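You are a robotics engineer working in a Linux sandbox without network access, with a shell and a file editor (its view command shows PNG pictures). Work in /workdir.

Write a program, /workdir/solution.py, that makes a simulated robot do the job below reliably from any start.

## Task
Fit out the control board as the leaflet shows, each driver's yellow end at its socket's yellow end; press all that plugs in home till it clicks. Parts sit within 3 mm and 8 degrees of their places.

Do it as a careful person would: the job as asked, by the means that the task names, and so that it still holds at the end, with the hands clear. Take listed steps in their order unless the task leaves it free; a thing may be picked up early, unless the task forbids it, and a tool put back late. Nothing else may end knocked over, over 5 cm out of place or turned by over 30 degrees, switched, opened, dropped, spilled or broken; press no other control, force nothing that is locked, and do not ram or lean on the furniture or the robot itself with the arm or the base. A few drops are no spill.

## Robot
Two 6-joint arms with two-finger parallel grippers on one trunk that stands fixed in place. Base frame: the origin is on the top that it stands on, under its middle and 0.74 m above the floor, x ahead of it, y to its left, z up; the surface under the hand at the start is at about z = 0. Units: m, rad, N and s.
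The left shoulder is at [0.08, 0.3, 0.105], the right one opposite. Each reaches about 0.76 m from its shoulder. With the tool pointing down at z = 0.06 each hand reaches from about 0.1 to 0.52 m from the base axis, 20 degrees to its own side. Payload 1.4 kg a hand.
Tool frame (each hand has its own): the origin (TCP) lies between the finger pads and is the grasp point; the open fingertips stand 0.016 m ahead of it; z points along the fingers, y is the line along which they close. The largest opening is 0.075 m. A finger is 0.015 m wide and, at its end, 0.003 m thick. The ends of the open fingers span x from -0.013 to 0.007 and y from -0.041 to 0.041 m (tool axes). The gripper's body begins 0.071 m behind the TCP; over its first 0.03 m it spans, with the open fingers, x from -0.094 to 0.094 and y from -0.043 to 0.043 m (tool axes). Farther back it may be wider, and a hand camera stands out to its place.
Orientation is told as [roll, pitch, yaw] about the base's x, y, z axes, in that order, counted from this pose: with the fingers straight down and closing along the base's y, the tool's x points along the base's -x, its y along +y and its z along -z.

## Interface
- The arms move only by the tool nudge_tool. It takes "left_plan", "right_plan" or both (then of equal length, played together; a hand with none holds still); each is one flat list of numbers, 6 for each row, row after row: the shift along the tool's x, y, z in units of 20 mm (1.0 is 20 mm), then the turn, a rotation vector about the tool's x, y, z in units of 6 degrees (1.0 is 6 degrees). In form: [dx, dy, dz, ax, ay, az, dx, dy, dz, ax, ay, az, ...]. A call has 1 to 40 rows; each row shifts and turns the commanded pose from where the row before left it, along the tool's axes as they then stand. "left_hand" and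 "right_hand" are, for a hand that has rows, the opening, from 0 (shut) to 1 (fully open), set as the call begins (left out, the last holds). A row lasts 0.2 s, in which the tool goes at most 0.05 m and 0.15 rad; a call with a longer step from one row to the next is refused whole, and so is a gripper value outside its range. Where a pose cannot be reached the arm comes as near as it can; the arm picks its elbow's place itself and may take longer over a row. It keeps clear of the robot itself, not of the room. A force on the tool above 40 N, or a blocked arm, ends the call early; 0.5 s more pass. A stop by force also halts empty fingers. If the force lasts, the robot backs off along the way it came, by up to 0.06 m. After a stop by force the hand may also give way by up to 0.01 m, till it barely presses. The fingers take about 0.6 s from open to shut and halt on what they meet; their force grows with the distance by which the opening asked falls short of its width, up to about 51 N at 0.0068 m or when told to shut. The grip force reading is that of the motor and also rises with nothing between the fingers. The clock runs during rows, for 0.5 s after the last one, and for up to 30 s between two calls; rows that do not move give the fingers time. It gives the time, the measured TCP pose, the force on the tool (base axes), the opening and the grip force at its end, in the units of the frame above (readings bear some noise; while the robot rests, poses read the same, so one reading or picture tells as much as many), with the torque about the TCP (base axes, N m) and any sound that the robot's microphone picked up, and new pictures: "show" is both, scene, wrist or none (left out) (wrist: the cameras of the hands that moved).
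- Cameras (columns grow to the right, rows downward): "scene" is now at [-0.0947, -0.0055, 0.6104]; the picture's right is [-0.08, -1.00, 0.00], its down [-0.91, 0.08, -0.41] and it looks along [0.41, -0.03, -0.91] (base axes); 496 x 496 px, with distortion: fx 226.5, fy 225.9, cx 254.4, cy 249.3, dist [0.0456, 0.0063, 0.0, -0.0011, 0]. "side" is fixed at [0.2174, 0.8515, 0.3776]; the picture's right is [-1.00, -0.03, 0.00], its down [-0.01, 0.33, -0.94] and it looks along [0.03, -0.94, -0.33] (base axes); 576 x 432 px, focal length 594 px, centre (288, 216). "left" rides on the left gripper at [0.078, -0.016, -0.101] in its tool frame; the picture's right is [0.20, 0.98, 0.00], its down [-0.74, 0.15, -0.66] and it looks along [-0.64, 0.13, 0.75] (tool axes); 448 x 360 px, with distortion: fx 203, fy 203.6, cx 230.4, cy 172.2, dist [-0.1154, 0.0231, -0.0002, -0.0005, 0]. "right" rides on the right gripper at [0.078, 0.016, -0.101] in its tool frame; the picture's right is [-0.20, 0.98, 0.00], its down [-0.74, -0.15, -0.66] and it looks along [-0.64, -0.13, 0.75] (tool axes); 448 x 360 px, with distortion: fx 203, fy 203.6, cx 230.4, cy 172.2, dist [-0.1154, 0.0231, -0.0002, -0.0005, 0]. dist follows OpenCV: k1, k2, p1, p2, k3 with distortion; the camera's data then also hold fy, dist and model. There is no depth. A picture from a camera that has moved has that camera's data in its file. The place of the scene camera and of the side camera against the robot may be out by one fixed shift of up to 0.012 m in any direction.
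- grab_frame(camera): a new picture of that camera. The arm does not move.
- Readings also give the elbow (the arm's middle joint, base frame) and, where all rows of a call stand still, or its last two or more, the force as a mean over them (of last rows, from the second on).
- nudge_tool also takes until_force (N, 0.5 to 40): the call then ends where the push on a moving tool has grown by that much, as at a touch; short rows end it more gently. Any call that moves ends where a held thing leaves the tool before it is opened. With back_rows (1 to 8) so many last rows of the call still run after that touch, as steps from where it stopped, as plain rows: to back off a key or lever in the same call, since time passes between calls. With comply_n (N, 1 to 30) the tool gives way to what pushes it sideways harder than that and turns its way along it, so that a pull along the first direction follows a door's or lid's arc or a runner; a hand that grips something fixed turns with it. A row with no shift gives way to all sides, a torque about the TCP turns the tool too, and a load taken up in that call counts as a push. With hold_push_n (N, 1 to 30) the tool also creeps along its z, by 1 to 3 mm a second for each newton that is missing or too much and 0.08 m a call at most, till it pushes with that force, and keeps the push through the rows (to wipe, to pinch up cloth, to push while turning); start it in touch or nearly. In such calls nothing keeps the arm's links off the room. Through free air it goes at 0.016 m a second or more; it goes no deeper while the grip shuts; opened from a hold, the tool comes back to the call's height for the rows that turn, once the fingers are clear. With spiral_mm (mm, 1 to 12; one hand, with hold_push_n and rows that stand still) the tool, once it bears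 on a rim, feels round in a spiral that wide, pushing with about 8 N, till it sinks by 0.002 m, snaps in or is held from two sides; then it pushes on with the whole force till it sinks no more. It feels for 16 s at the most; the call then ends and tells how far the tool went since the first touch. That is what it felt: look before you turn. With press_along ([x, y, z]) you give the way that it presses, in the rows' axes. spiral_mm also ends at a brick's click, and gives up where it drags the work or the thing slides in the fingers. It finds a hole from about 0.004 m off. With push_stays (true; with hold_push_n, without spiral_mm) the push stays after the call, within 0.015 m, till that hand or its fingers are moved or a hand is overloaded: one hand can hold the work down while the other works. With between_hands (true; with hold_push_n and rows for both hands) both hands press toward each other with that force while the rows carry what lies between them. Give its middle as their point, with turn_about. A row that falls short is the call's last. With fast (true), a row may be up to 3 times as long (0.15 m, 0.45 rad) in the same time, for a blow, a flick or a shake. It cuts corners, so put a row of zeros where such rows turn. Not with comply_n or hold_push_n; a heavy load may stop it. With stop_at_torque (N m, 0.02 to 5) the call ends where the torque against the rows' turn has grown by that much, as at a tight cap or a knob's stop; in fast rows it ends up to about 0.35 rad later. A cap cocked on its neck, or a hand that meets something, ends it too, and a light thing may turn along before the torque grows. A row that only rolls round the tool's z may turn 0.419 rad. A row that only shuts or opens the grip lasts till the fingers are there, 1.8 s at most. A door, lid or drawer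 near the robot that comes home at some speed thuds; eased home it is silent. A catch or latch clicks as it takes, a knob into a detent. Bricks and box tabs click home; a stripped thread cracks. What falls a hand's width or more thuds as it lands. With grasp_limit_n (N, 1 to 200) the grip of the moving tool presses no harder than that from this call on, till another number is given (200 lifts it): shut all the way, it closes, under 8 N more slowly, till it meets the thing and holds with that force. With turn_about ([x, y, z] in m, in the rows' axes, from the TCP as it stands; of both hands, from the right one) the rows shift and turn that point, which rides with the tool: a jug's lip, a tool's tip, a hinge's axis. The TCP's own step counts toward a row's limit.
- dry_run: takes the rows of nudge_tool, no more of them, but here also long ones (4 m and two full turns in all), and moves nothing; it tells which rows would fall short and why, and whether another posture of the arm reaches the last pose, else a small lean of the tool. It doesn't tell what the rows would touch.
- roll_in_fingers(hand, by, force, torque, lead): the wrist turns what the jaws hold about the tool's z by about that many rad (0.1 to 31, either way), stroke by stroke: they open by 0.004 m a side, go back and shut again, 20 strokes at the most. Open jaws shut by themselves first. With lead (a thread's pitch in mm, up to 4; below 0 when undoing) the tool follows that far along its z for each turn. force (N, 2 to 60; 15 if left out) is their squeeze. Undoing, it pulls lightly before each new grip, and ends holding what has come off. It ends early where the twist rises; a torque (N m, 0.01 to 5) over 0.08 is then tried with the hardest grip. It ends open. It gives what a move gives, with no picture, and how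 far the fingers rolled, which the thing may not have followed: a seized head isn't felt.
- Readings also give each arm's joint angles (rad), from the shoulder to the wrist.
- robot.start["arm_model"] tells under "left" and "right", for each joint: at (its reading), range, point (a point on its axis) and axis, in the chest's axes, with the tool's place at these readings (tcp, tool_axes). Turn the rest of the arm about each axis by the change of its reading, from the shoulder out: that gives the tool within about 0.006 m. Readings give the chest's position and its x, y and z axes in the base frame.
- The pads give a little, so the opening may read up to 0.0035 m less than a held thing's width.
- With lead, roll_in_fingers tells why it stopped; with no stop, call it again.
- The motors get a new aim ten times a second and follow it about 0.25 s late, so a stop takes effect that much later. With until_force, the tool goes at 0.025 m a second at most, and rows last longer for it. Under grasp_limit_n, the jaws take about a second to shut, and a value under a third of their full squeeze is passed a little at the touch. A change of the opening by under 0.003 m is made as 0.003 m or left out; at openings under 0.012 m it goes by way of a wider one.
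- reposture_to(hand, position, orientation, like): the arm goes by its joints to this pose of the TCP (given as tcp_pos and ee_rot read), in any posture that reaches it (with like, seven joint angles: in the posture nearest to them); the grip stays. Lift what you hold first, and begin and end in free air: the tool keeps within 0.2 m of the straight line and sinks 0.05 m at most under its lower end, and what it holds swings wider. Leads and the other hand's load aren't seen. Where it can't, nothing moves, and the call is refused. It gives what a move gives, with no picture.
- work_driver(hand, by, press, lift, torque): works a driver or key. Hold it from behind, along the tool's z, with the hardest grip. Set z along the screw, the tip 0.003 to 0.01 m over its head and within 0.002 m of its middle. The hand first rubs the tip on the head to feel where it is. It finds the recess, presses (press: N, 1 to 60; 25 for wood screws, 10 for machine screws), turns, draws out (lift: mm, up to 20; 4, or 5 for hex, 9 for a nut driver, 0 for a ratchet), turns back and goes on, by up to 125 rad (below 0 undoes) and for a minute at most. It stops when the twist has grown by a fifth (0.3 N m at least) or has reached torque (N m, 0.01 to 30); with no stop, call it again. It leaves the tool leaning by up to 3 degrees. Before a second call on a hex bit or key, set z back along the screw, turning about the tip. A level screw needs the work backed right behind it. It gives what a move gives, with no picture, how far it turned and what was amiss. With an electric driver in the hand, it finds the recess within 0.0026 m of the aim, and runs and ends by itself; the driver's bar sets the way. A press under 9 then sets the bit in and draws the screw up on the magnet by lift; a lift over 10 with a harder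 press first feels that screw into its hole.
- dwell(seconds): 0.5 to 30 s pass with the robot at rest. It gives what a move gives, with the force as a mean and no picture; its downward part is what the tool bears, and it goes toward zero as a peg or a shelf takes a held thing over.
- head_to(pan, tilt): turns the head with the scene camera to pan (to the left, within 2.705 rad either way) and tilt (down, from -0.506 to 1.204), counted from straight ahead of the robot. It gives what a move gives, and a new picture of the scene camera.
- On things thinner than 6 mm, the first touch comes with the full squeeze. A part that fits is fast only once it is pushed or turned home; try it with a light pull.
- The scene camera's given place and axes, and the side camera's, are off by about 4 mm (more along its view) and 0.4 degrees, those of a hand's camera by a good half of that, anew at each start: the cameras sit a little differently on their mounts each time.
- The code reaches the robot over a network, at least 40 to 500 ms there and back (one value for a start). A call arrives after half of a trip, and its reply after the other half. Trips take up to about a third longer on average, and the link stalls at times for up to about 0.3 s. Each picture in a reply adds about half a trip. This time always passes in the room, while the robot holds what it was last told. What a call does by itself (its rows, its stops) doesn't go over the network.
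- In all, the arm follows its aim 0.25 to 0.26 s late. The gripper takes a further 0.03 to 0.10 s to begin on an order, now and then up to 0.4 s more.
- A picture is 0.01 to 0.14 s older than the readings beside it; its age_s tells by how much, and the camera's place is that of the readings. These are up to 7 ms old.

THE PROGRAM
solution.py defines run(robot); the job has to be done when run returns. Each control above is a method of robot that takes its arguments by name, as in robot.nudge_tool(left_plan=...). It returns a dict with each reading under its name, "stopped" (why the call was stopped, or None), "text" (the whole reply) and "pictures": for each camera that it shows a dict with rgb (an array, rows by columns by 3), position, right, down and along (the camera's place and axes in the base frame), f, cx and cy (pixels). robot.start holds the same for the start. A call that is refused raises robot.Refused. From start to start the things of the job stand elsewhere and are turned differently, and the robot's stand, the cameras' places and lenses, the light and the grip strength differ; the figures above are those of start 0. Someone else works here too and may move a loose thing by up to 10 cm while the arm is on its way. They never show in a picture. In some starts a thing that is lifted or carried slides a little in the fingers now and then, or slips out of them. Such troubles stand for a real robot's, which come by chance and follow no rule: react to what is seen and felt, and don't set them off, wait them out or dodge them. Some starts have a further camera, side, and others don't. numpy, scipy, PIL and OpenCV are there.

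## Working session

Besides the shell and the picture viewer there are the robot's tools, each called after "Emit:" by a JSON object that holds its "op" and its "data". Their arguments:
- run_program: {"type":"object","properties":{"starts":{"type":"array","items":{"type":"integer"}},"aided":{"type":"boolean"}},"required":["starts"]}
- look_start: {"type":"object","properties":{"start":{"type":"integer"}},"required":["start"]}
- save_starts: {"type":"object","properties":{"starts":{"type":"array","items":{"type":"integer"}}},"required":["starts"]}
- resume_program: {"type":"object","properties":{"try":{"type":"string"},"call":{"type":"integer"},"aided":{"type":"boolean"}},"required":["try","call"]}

Start 0 reads:
time_s: 0.0
left_tcp_pos: [0.3973, 0.296, 0.112]
left_ee_rot: [-0.007, 0.019, -0.002]
left_contact_force: [0.8, 0.9, 0.2]
left_wrist_torque: [0.05, 0.0, 0.01]
left_gripper_width: 0.075
left_gripper_force: 0.0
left_joint angles: [0.007, 0.445, 0.0, 1.332, 1.382, 1.564, 0.007]
left_elbow: [0.1939, 0.299, 0.3431]
right_tcp_pos: [0.3987, -0.2964, 0.1189]
right_ee_rot: [0.005, 0.03, -0.002]
right_contact_force: [0.6, 0.4, 0.0]
right_wrist_torque: [0.01, -0.02, -0.02]
right_gripper_width: 0.075
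right_gripper_force: 0.1
right_joint angles: [0.007, 0.464, 0.0, 1.281, 1.426, 1.566, 0.007]
right_elbow: [0.1981, -0.2991, 0.341]
chest position: [0.0, 0.0003, 0.1051]
chest axes: [[1.0, 0.0, 0.0], [0.0, 1.0, 0.0], [0.0, 0.0, 1.0]]
head pan, tilt: [-0.084, 1.143]
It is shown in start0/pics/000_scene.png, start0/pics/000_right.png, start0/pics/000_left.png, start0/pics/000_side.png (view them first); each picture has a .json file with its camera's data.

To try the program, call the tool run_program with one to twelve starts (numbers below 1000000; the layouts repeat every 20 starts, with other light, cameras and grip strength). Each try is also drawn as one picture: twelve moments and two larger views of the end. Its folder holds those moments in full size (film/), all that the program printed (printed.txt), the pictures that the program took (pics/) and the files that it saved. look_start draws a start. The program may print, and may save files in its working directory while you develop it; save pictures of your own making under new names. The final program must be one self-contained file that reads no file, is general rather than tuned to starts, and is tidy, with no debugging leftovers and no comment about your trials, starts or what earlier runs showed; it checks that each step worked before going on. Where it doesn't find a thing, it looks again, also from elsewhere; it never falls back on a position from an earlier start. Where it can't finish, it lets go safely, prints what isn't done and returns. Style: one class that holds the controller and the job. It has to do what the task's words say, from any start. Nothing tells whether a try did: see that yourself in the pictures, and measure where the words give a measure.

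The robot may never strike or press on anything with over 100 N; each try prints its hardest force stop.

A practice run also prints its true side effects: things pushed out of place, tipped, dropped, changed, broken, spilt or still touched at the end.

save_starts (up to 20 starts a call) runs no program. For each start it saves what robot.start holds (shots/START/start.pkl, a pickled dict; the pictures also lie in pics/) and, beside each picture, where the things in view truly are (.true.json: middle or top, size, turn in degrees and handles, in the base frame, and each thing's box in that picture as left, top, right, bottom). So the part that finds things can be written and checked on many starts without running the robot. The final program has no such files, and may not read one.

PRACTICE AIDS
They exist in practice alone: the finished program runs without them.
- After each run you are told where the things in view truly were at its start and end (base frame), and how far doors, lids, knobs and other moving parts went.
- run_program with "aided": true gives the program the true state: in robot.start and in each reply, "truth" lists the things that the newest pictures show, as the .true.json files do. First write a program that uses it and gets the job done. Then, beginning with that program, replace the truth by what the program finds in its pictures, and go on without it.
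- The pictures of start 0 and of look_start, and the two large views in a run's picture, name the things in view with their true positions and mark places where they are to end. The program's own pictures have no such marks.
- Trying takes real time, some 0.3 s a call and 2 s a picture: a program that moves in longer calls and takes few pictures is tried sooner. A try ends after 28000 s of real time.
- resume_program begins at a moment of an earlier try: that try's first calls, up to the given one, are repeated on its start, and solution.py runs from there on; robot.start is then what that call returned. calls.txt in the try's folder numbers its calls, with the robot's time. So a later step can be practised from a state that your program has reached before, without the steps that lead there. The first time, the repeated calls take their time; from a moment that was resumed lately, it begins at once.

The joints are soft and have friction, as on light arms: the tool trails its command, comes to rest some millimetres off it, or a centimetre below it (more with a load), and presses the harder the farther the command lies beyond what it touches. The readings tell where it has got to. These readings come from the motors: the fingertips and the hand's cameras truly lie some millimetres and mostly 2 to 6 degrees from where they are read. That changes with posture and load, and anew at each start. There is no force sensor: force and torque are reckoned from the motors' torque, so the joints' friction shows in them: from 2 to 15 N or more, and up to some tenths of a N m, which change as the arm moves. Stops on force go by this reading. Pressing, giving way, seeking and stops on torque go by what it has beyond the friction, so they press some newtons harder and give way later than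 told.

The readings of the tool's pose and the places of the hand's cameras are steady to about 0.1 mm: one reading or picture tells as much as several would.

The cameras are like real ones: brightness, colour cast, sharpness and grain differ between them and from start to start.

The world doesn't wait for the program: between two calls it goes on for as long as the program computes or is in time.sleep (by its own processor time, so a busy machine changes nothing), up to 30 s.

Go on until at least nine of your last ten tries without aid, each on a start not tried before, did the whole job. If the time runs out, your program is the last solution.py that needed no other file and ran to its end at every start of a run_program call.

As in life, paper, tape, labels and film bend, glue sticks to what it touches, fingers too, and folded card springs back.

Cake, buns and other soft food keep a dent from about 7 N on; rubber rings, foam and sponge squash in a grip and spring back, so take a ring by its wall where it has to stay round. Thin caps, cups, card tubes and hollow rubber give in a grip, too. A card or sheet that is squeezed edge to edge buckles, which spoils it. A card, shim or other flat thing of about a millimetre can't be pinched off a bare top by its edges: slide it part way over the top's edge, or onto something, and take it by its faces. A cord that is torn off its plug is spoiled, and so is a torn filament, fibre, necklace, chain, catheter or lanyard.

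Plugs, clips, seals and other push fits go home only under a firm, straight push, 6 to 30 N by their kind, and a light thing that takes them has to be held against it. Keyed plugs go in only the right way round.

```bash
cd /workdir; ls -laR . | head -50; cat start0/pics/*.json; nproc; free -g; python3 -V; pip list 2>/dev/null | head -50
```

```text
.:
total 16
drwxr-xr-x  4 agent agent 4096 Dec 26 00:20 .
drwxr-xr-x 22 root  root  4096 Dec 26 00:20 ..
drwxr-xr-x  2 agent agent 4096 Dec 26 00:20 pics
drwxr-xr-x  3 agent agent 4096 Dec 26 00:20 start0

./pics:
total 8
drwxr-xr-x 2 agent agent 4096 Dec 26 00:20 .
drwxr-xr-x 4 agent agent 4096 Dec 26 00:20 ..

./start0:
total 12
drwxr-xr-x 3 agent agent 4096 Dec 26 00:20 .
drwxr-xr-x 4 agent agent 4096 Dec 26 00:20 ..
drwxr-xr-x 2 agent agent 4096 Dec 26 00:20 pics

./start0/pics:
total 1232
drwxr-xr-x 2 agent agent   4096 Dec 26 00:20 .
drwxr-xr-x 3 agent agent   4096 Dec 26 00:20 ..
-rw-r--r-- 1 agent agent    277 Jan  1  1970 000_left.json
-rw-r--r-- 1 agent agent 260175 Jan  1  1970 000_left.png
-rw-r--r-- 1 agent agent    280 Jan  1  1970 000_right.json
-rw-r--r-- 1 agent agent 208567 Jan  1  1970 000_right.png
-rw-r--r-- 1 agent agent    274 Jan  1  1970 000_scene.json
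-rw-r--r-- 1 agent agent 375361 Jan  1  1970 000_scene.png
-rw-r--r-- 1 agent agent    198 Jan  1  1970 000_side.json
-rw-r--r-- 1 agent agent 386999 Jan  1  1970 000_side.png
{"position": [0.3214, 0.2809, 0.2145], "right": [-0.2027, 0.9793, -0.0027], "down": [0.7507, 0.1571, 0.6417], "along": [0.6288, 0.128, -0.767], "f": 203.0, "cx": 230.4, "cy": 172.2, "fy": 203.6, "dist": [-0.1154, 0.0231, -0.0002, -0.0005, 0], "model": "radial", "age_s": 0.043}{"position": [0.3228, -0.2805, 0.2212], "right": [0.2032, 0.9791, 0.0004], "down": [0.7574, -0.1575, 0.6336], "along": [0.6204, -0.1285, -0.7737], "f": 203.0, "cx": 230.4, "cy": 172.2, "fy": 203.6, "dist": [-0.1154, 0.0231, -0.0002, -0.0005, 0], "model": "radial", "age_s": 0.036}{"position": [-0.0947, -0.0055, 0.6104], "right": [-0.084, -0.9965, 0.0], "down": [-0.9067, 0.0764, -0.4148], "along": [0.4133, -0.0348, -0.9099], "f": 226.5, "cx": 254.4, "cy": 249.3, "fy": 225.9, "dist": [0.0456, 0.0063, 0.0, -0.0011, 0], "model": "radial", "age_s": 0.02}{"position": [0.2174, 0.8515, 0.3776], "right": [-0.9995, -0.0323, 0.0], "down": [-0.0107, 0.3314, -0.9434], "along": [0.0305, -0.9429, -0.3316], "f": 593.5, "cx": 288.0, "cy": 216.0, "age_s": 0.02}2
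               total        used        free      shared  buff/cache   available
Mem:               3           0           3           0           0           3
Swap:              0           0           0
Python 3.13.15
```

View /workdir/start0/pics/000_scene.png

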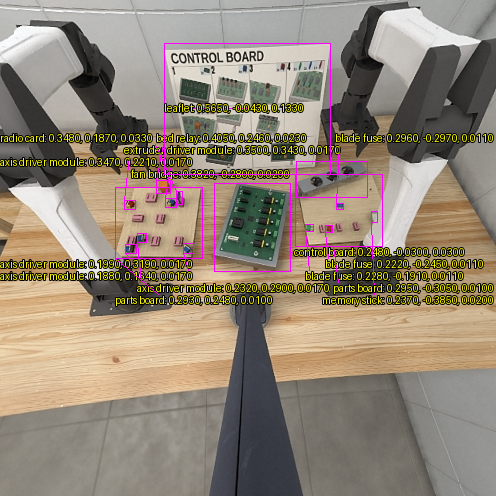

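View /workdir/start0/pics/000_right.png

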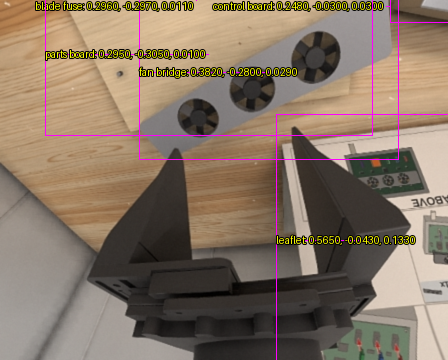

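View /workdir/start0/pics/000_left.png

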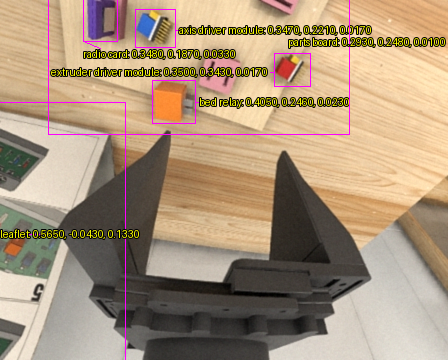

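View /workdir/start0/pics/000_side.png

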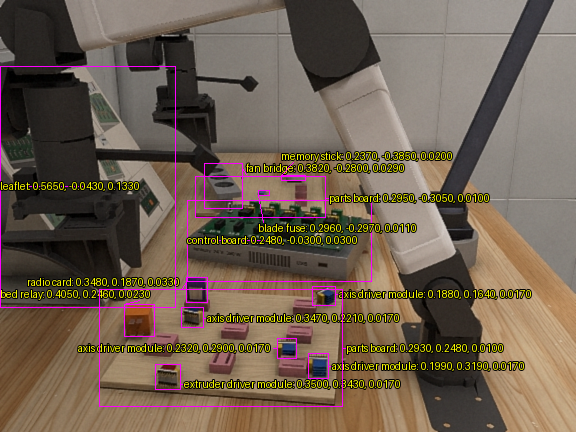

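Emit:
{"op": "save_starts", "data": {"starts": [0,1,2,3,4,5,6,7,8,9,10,11,12,13,14,15,16,17,18,19]}}

```text
shots/0: start.pkl, pics/000_scene.true.json, pics/000_right.true.json, pics/000_left.true.json, pics/000_side.true.json
shots/1: start.pkl, pics/000_scene.true.json, pics/000_right.true.json, pics/000_left.true.json, pics/000_side.true.json
shots/2: start.pkl, pics/000_scene.true.json, pics/000_right.true.json, pics/000_left.true.json, pics/000_side.true.json
shots/3: start.pkl, pics/000_scene.true.json, pics/000_right.true.json, pics/000_left.true.json, pics/000_side.true.json
shots/4: start.pkl, pics/000_scene.true.json, pics/000_right.true.json, pics/000_left.true.json, pics/000_side.true.json
shots/5: start.pkl, pics/000_scene.true.json, pics/000_right.true.json, pics/000_left.true.json, pics/000_side.true.json
shots/6: start.pkl, pics/000_scene.true.json, pics/000_right.true.json, pics/000_left.true.json, pics/000_side.true.json
shots/7: start.pkl, pics/000_scene.true.json, pics/000_right.true.json, pics/000_left.true.json, pics/000_side.true.json
shots/8: start.pkl, pics/000_scene.true.json, pics/000_right.true.json, pics/000_left.true.json, pics/000_side.true.json
shots/9: start.pkl, pics/000_scene.true.json, pics/000_right.true.json, pics/000_left.true.json, pics/000_side.true.json
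shots/10: start.pkl, pics/000_scene.true.json, pics/000_right.true.json, pics/000_left.true.json, pics/000_side.true.json
shots/11: start.pkl, pics/000_scene.true.json, pics/000_right.true.json, pics/000_left.true.json, pics/000_side.true.json
shots/12: start.pkl, pics/000_scene.true.json, pics/000_right.true.json, pics/000_left.true.json, pics/000_side.true.json
shots/13: start.pkl, pics/000_scene.true.json, pics/000_right.true.json, pics/000_left.true.json, pics/000_side.true.json
shots/14: start.pkl, pics/000_scene.true.json, pics/000_right.true.json, pics/000_left.true.json, pics/000_side.true.json
shots/15: start.pkl, pics/000_scene.true.json, pics/000_right.true.json, pics/000_left.true.json, pics/000_side.true.json
shots/16: start.pkl, pics/000_scene.true.json, pics/000_right.true.json, pics/000_left.true.json, pics/000_side.true.json
shots/17: start.pkl, pics/000_scene.true.json, pics/000_right.true.json, pics/000_left.true.json, pics/000_side.true.json
shots/18: start.pkl, pics/000_scene.true.json, pics/000_right.true.json, pics/000_left.true.json, pics/000_side.true.json
shots/19: start.pkl, pics/000_scene.true.json, pics/000_right.true.json, pics/000_left.true.json, pics/000_side.true.json
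```

Emit:
{"op": "look_start", "data": {"start": 1}}

```text
time_s: 0.0
left_tcp_pos: [0.3977, 0.2961, 0.1124]
left_ee_rot: [-0.005, 0.016, 0.0]
left_contact_force: [-0.3, 1.0, -0.3]
left_wrist_torque: [0.04, 0.02, -0.03]
left_gripper_width: 0.0751
left_gripper_force: 0.0
left_joint angles: [0.007, 0.445, 0.0, 1.332, 1.381, 1.566, 0.009]
left_elbow: [0.1939, 0.2991, 0.3431]
right_tcp_pos: [0.3984, -0.2965, 0.1188]
right_ee_rot: [0.006, 0.031, 0.0]
right_contact_force: [-0.1, -0.3, 0.0]
right_wrist_torque: [-0.02, 0.01, 0.03]
right_gripper_width: 0.0751
right_gripper_force: 0.1
right_joint angles: [0.007, 0.464, 0.0, 1.281, 1.428, 1.564, 0.007]
right_elbow: [0.198, -0.2989, 0.3412]
chest position: [0.0001, -0.0, 0.1049]
chest axes: [[1.0, 0.0, 0.0], [0.0, 1.0, 0.0], [0.0, 0.0, 1.0]]
head pan, tilt: [-0.113, 0.932]
pictures: runs/002_start1/pics/000_scene.png, runs/002_start1/pics/000_right.png, runs/002_start1/pics/000_left.png, runs/002_start1/pics/000_side.png
```

```bash
cd /workdir; ls shots/0 shots/0/pics; cat shots/0/pics/000_scene.true.json; echo; python3 -c "
import pickle
s=pickle.load(open('shots/0/start.pkl','rb'))
for k,v in s.items():
    if k=='pictures':
        for c,p in v.items(): print(c,{kk:(vv if kk!='rgb' else vv.shape) for kk,vv in p.items()})
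    else: print(k,':',v)
"; python3 -c "
import numpy,scipy,cv2,PIL;print(numpy.__version__,scipy.__version__,cv2.__version__,PIL.__version__)
import importlib
for m in ['matplotlib','torch','sklearn','skimage','mujoco','numba','jax']:
    try: importlib.import_module(m);print(m,'yes')
    except Exception as e: print(m,'no')
"; which gcc g++ cc clang
```

```text
shots/0:
pics
start.pkl

shots/0/pics:
000_left.json
000_left.png
000_left.true.json
000_right.json
000_right.png
000_right.true.json
000_scene.json
000_scene.png
000_scene.true.json
000_side.json
000_side.png
000_side.true.json
{"time_s": 0.0, "things": [{"name": "control board", "centre": [0.248, -0.03, 0.03], "size": [0.25, 0.17, 0.06], "yaw": 163.0, "tilt": 0, "foot_top_z": [0.0, 0.06], "box": [214, 183, 290, 271]}, {"name": "fan bridge", "centre": [0.382, -0.28, 0.029], "size": [0.22, 0.046, 0.04], "yaw": -72.0, "tilt": 0, "foot_top_z": [0.009, 0.049], "box": [296, 161, 367, 197]}, {"name": "axis driver module", "centre": [0.199, 0.319, 0.017], "size": [0.015, 0.02, 0.022], "yaw": 88.0, "tilt": 93, "foot_top_z": [0.008, 0.025], "box": [125, 244, 136, 253]}, {"name": "axis driver module", "centre": [0.347, 0.221, 0.017], "size": [0.015, 0.02, 0.022], "yaw": -110.0, "tilt": 93, "foot_top_z": [0.008, 0.025], "box": [165, 198, 176, 207]}, {"name": "axis driver module", "centre": [0.188, 0.164, 0.017], "size": [0.015, 0.02, 0.022], "yaw": 136.0, "tilt": 93, "foot_top_z": [0.008, 0.025], "box": [183, 243, 193, 253]}, {"name": "axis driver module", "centre": [0.232, 0.29, 0.017], "size": [0.015, 0.02, 0.022], "yaw": 90.0, "tilt": 93, "foot_top_z": [0.008, 0.025], "box": [137, 233, 146, 242]}, {"name": "extruder driver module", "centre": [0.35, 0.343, 0.017], "size": [0.015, 0.02, 0.022], "yaw": -101.0, "tilt": 93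, "foot_top_z": [0.008, 0.025], "box": [124, 200, 135, 209]}, {"name": "blade fuse", "centre": [0.222, -0.245, 0.011], "size": [0.005, 0.019, 0.02], "yaw": 73.0, "tilt": 87, "foot_top_z": [0.008, 0.015], "box": [325, 225, 332, 232]}, {"name": "blade fuse", "centre": [0.296, -0.297, 0.011], "size": [0.005, 0.019, 0.02], "yaw": 169.0, "tilt": 87, "foot_top_z": [0.008, 0.015], "box": [336, 203, 343, 209]}, {"name": "blade fuse", "centre": [0.228, -0.191, 0.011], "size": [0.005, 0.019, 0.02], "yaw": -109.0, "tilt": 87, "foot_top_z": [0.008, 0.015], "box": [305, 224, 313, 231]}, {"name": "bed relay", "centre": [0.405, 0.246, 0.023], "size": [0.028, 0.028, 0.034], "yaw": 2.0, "tilt": 90, "foot_top_z": [0.009, 0.037], "box": [156, 180, 170, 193]}, {"name": "radio card", "centre": [0.348, 0.187, 0.033], "size": [0.006, 0.025, 0.038], "yaw": -95.0, "tilt": 0, "foot_top_z": [0.014, 0.052], "box": [176, 191, 182, 204]}, {"name": "memory stick", "centre": [0.237, -0.385, 0.02], "size": [0.018, 0.009, 0.052], "yaw": -90.0, "tilt": 90, "foot_top_z": [0.015, 0.024], "box": [371, 211, 377, 222]}, {"name": "parts board", "centre": [0.295, -0.305, 0.01], "size": [0.25, 0.24, 0.02], "yaw": -90.0, "tilt": 0, "foot_top_z": [0.0, 0.02], "box": [295, 174, 382, 246]}, {"name": "parts board", "centre": [0.293, 0.248, 0.01], "size": [0.21, 0.24, 0.02], "yaw": -95.0, "tilt": 0, "foot_top_z": [0.0, 0.02], "box": [115, 187, 202, 258]}, {"name": "leaflet", "centre": [0.565, -0.043, 0.133], "size": [0.42, 0.193, 0.265], "yaw": -91.0, "tilt": 0, "foot_top_z": [0.0, 0.265], "box": [164, 43, 330, 174]}]}
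stopped : None
text : time_s: 0.0
left_tcp_pos: [0.3973, 0.296, 0.112]
left_ee_rot: [-0.007, 0.019, -0.002]
left_contact_force: [0.8, 0.9, 0.2]
left_wrist_torque: [0.05, 0.0, 0.01]
left_gripper_width: 0.075
left_gripper_force: 0.0
left_joint angles: [0.007, 0.445, 0.0, 1.332, 1.382, 1.564, 0.007]
left_elbow: [0.1939, 0.299, 0.3431]
right_tcp_pos: [0.3987, -0.2964, 0.1189]
right_ee_rot: [0.005, 0.03, -0.002]
right_contact_force: [0.6, 0.4, 0.0]
right_wrist_torque: [0.01, -0.02, -0.02]
right_gripper_width: 0.075
right_gripper_force: 0.1
right_joint angles: [0.007, 0.464, 0.0, 1.281, 1.426, 1.566, 0.007]
right_elbow: [0.1981, -0.2991, 0.341]
chest position: [0.0, 0.0003, 0.1051]
chest axes: [[1.0, 0.0, 0.0], [0.0, 1.0, 0.0], [0.0, 0.0, 1.0]]
head pan, tilt: [-0.084, 1.143]
time_s : 0.0
left_tcp_pos : [0.3973, 0.296, 0.112]
left_ee_rot : [-0.007, 0.019, -0.002]
left_contact_force : [0.8, 0.9, 0.2]
left_wrist_torque : [0.05, 0.0, 0.01]
left_gripper_width : 0.075
left_gripper_force : 0.0
left_joint angles : [0.007, 0.445, 0.0, 1.332, 1.382, 1.564, 0.007]
left_elbow : [0.1939, 0.299, 0.3431]
right_tcp_pos : [0.3987, -0.2964, 0.1189]
right_ee_rot : [0.005, 0.03, -0.002]
right_contact_force : [0.6, 0.4, 0.0]
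right_wrist_torque : [0.01, -0.02, -0.02]
right_gripper_width : 0.075
right_gripper_force : 0.1
right_joint angles : [0.007, 0.464, 0.0, 1.281, 1.426, 1.566, 0.007]
right_elbow : [0.1981, -0.2991, 0.341]
chest position : [0.0, 0.0003, 0.1051]
chest axes : [[1.0, 0.0, 0.0], [0.0, 1.0, 0.0], [0.0, 0.0, 1.0]]
head pan, tilt : [-0.084, 1.143]
scene {'position': array([-0.0947, -0.0055,  0.6104]), 'right': array([-0.084 , -0.9965,  0.    ]), 'down': array([-0.9067,  0.0764, -0.4148]), 'along': array([ 0.4133, -0.0348, -0.9099]), 'f': 226.5, 'cx': 254.4, 'cy': 249.3, 'fy': 225.9, 'dist': array([ 0.0456,  0.0063,  0.    , -0.0011,  0.    ]), 'model': 'radial', 'age_s': 0.02, 'rgb': (496, 496, 3)}
right {'position': array([ 0.3228, -0.2805,  0.2212]), 'right': array([2.032e-01, 9.791e-01, 4.000e-04]), 'down': array([ 0.7574, -0.1575,  0.6336]), 'along': array([ 0.6204, -0.1285, -0.7737]), 'f': 203.0, 'cx': 230.4, 'cy': 172.2, 'fy': 203.6, 'dist': array([-0.1154,  0.0231, -0.0002, -0.0005,  0.    ]), 'model': 'radial', 'age_s': 0.036, 'rgb': (360, 448, 3)}
left {'position': array([0.3214, 0.2809, 0.2145]), 'right': array([-0.2027,  0.9793, -0.0027]), 'down': array([0.7507, 0.1571, 0.6417]), 'along': array([ 0.6288,  0.128 , -0.767 ]), 'f': 203.0, 'cx': 230.4, 'cy': 172.2, 'fy': 203.6, 'dist': array([-0.1154,  0.0231, -0.0002, -0.0005,  0.    ]), 'model': 'radial', 'age_s': 0.043, 'rgb': (360, 448, 3)}
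side {'position': array([0.2174, 0.8515, 0.3776]), 'right': array([-0.9995, -0.0323,  0.    ]), 'down': array([-0.0107,  0.3314, -0.9434]), 'along': array([ 0.0305, -0.9429, -0.3316]), 'f': 593.5, 'cx': 288.0, 'cy': 216.0, 'age_s': 0.02, 'rgb': (432, 576, 3)}
arm_model : {'left': {'at': [0.0075, 0.44576, 0.0, 1.33238, 1.38248, 1.56347, 0.00646], 'range': [[-2.58309, 3.01942], [-1.53589, 2.05949], [0.0, 0.0], [0.03491, 3.05433], [-1.53589, 1.53589], [0.03491, 3.10669], [-2.05949, 2.05949]], 'point': [[0.06, 0.3, -0.0409], [0.08, 0.2998, 0.0], [0.08, 0.2998, 0.0], [0.1938, 0.299, 0.2382], [0.4459, 0.2971, 0.2465], [0.484, 0.2969, 0.1718], [0.4438, 0.2969, 0.1372]], 'axis': [[0.0, 0.0, -1.0], [0.0074, 1.0, 0.0], [0.0, 0.0, 0.0], [0.0074, 1.0, 0.0], [0.0074, 1.0, 0.0], [0.9998, -0.0074, -0.019], [0.0191, 0.0073, 0.9998]], 'slides': [False, False, False, False, False, False, False], 'tcp': [0.3973, 0.296, 0.0071], 'tool_axes': [[-0.9998, 0.001, 0.0191], [0.0008, 1.0, -0.0073], [-0.0191, -0.0073, -0.9998]]}, 'right': {'at': [0.00663, 0.46338, 0.0, 1.28177, 1.42593, 1.56486, 0.00768], 'range': [[-2.58309, 3.01942], [-1.53589, 2.05949], [0.0, 0.0], [0.03491, 3.05433], [-1.53589, 1.53589], [0.03491, 3.10669], [-2.05949, 2.05949]], 'point': [[0.06, -0.3, -0.0409], [0.08, -0.2998, 0.0], [0.08, -0.2998, 0.0], [0.198, -0.299, 0.2362], [0.4497, -0.2974, 0.2528], [0.487, -0.2971, 0.1776], [0.4465, -0.2972, 0.1435]], 'axis': [[0.0, 0.0, 1.0], [-0.0067, 1.0, 0.0], [0.0, 0.0, 0.0], [-0.0067, 1.0, 0.0], [-0.0067, 1.0, 0.0], [-0.9995, -0.0067, 0.0295], [-0.0296, 0.0058, -0.9995]], 'slides': [False, False, False, False, False, False, False], 'tcp': [0.3986, -0.2964, 0.0139], 'tool_axes': [[-0.9996, 0.001, 0.0296], [0.0011, 1.0, 0.0057], [-0.0296, 0.0058, -0.9995]]}}
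2.3.5 1.16.1 4.12.0 12.3.0
matplotlib no
torch no
sklearn no
skimage no
mujoco yes
numba no
jax nowhich: no gcc in (/usr/local/sbin:/usr/local/bin:/usr/sbin:/usr/bin:/sbin:/bin)
which: no g++ in (/usr/local/sbin:/usr/local/bin:/usr/sbin:/usr/bin:/sbin:/bin)
which: no cc in (/usr/local/sbin:/usr/local/bin:/usr/sbin:/usr/bin:/sbin:/bin)
which: no clang in (/usr/local/sbin:/usr/local/bin:/usr/sbin:/usr/bin:/sbin:/bin)
```

View /workdir/runs/002_start1/pics/000_scene.png

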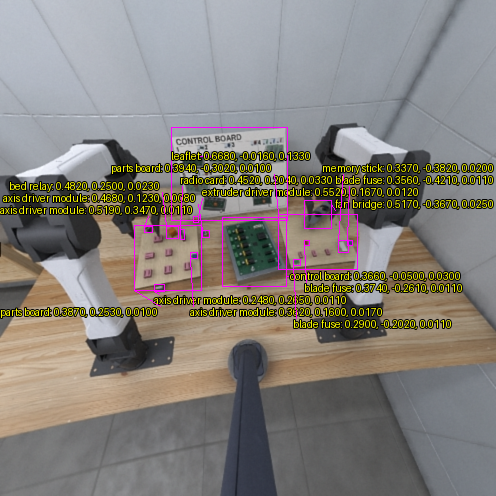

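```bash
cd /workdir; mkdir -p v; python3 -c "
import pickle,cv2,numpy as np
ims=[]
for i in range(20):
    s=pickle.load(open(f'shots/{i}/start.pkl','rb'))
    im=s['pictures']['scene']['rgb'][...,::-1]
    ims.append(im[20:330,50:450])
    print(i,list(s['pictures']),s['pictures']['scene']['position'],s['pictures']['scene']['f'],s['pictures']['left']['f'],s['pictures']['left']['rgb'].shape, s['left_tcp_pos'],s['right_tcp_pos'])
cv2.imwrite('v/all.png',np.vstack([np.hstack(ims[r*4:r*4+4]) for r in range(5)]))
s=pickle.load(open(f'shots/0/start.pkl','rb'))
im=s['pictures']['scene']['rgb'][...,::-1]
cv2.imwrite('v/s0.png',cv2.resize(im[30:290,100:400],None,fx=5,fy=5,interpolation=cv2.INTER_CUBIC))
im=s['pictures']['side']['rgb'][...,::-1]
cv2.imwrite('v/s0side.png',cv2.resize(im[130:420,60:400],None,fx=4,fy=4,interpolation=cv2.INTER_CUBIC))
"
```

```text
0 ['scene', 'right', 'left', 'side'] [-0.0947 -0.0055  0.6104] 226.5 203.0 (360, 448, 3) [0.3973, 0.296, 0.112] [0.3987, -0.2964, 0.1189]
1 ['scene', 'right', 'left', 'side'] [-0.0789 -0.0093  0.6261] 203.9 203.0 (360, 448, 3) [0.3977, 0.2961, 0.1124] [0.3984, -0.2965, 0.1188]
2 ['scene', 'right', 'left', 'side'] [-0.0891 -0.005   0.6151] 249.7 203.0 (360, 448, 3) [0.397, 0.2965, 0.1122] [0.399, -0.2971, 0.1188]
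3 ['scene', 'right', 'left', 'side'] [-0.0765  0.0201  0.6315] 220.8 203.0 (360, 448, 3) [0.2343, 0.609, 0.1031] [0.3966, -0.2968, 0.1256]
4 ['scene', 'right', 'left', 'side'] [-0.0828  0.0034  0.621 ] 202.1 203.0 (360, 448, 3) [0.399, 0.2966, 0.1105] [0.3989, -0.2963, 0.1172]
5 ['scene', 'right', 'left', 'side'] [-0.0802  0.0027  0.624 ] 190.7 203.0 (360, 448, 3) [0.3975, 0.2967, 0.1119] [0.3986, -0.2966, 0.1193]
6 ['scene', 'right', 'left', 'side'] [-0.085   0.0167  0.6207] 211.6 203.0 (360, 448, 3) [0.3982, 0.2962, 0.1127] [0.3983, -0.2959, 0.119]
7 ['scene', 'right', 'left', 'side'] [-8.540e-02 -3.000e-04  6.184e-01] 176.4 203.0 (360, 448, 3) [0.3967, 0.2967, 0.1184] [0.3994, -0.2963, 0.1186]
8 ['scene', 'right', 'left', 'side'] [-0.0788  0.0057  0.6257] 210.0 203.0 (360, 448, 3) [0.3968, 0.2964, 0.1124] [0.399, -0.2962, 0.119]
9 ['scene', 'right', 'left', 'side'] [-0.0762  0.0166  0.6309] 199.9 203.0 (360, 448, 3) [0.2283, 0.6153, 0.1009] [0.4001, -0.2967, 0.1169]
10 ['scene', 'right', 'left', 'side'] [-0.0832 -0.001   0.6205] 219.7 203.0 (360, 448, 3) [0.3969, 0.2966, 0.1121] [0.3987, -0.2967, 0.1188]
11 ['scene', 'right', 'left', 'side'] [-0.0805 -0.0073  0.6239] 178.1 203.0 (360, 448, 3) [0.3972, 0.2961, 0.1098] [0.3999, -0.2968, 0.1166]
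12 ['scene', 'right', 'left', 'side'] [-0.0837 -0.0105  0.6209] 200.2 203.0 (360, 448, 3) [0.3947, 0.2962, 0.1213] [0.3959, -0.2966, 0.1248]
13 ['scene', 'right', 'left', 'side'] [-0.0859  0.0091  0.6184] 234.3 203.0 (360, 448, 3) [0.3982, 0.2963, 0.1125] [0.3982, -0.2965, 0.1191]
14 ['scene', 'right', 'left', 'side'] [-0.0823  0.0017  0.6216] 243.5 203.0 (360, 448, 3) [0.3985, 0.2962, 0.1125] [0.3987, -0.2969, 0.1191]
15 ['scene', 'right', 'left', 'side'] [-0.0858  0.0029  0.6181] 251.1 203.0 (360, 448, 3) [0.3984, 0.2969, 0.1122] [0.3979, -0.2966, 0.1196]
16 ['scene', 'right', 'left', 'side'] [-0.0793  0.0132  0.6262] 177.4 203.0 (360, 448, 3) [0.3987, 0.2962, 0.112] [0.398, -0.2969, 0.1188]
17 ['scene', 'right', 'left', 'side'] [-0.0802 -0.0097  0.6246] 234.8 203.0 (360, 448, 3) [0.3971, 0.2962, 0.1046] [0.3993, -0.2964, 0.1225]
18 ['scene', 'right', 'left', 'side'] [-0.0718  0.014   0.6365] 252.7 203.0 (360, 448, 3) [0.3985, 0.2964, 0.1122] [0.3981, -0.2963, 0.119]
19 ['scene', 'right', 'left', 'side'] [-0.0839 -0.0127  0.6209] 188.5 203.0 (360, 448, 3) [0.3979, 0.2959, 0.1128] [0.3984, -0.297, 0.1192]
```

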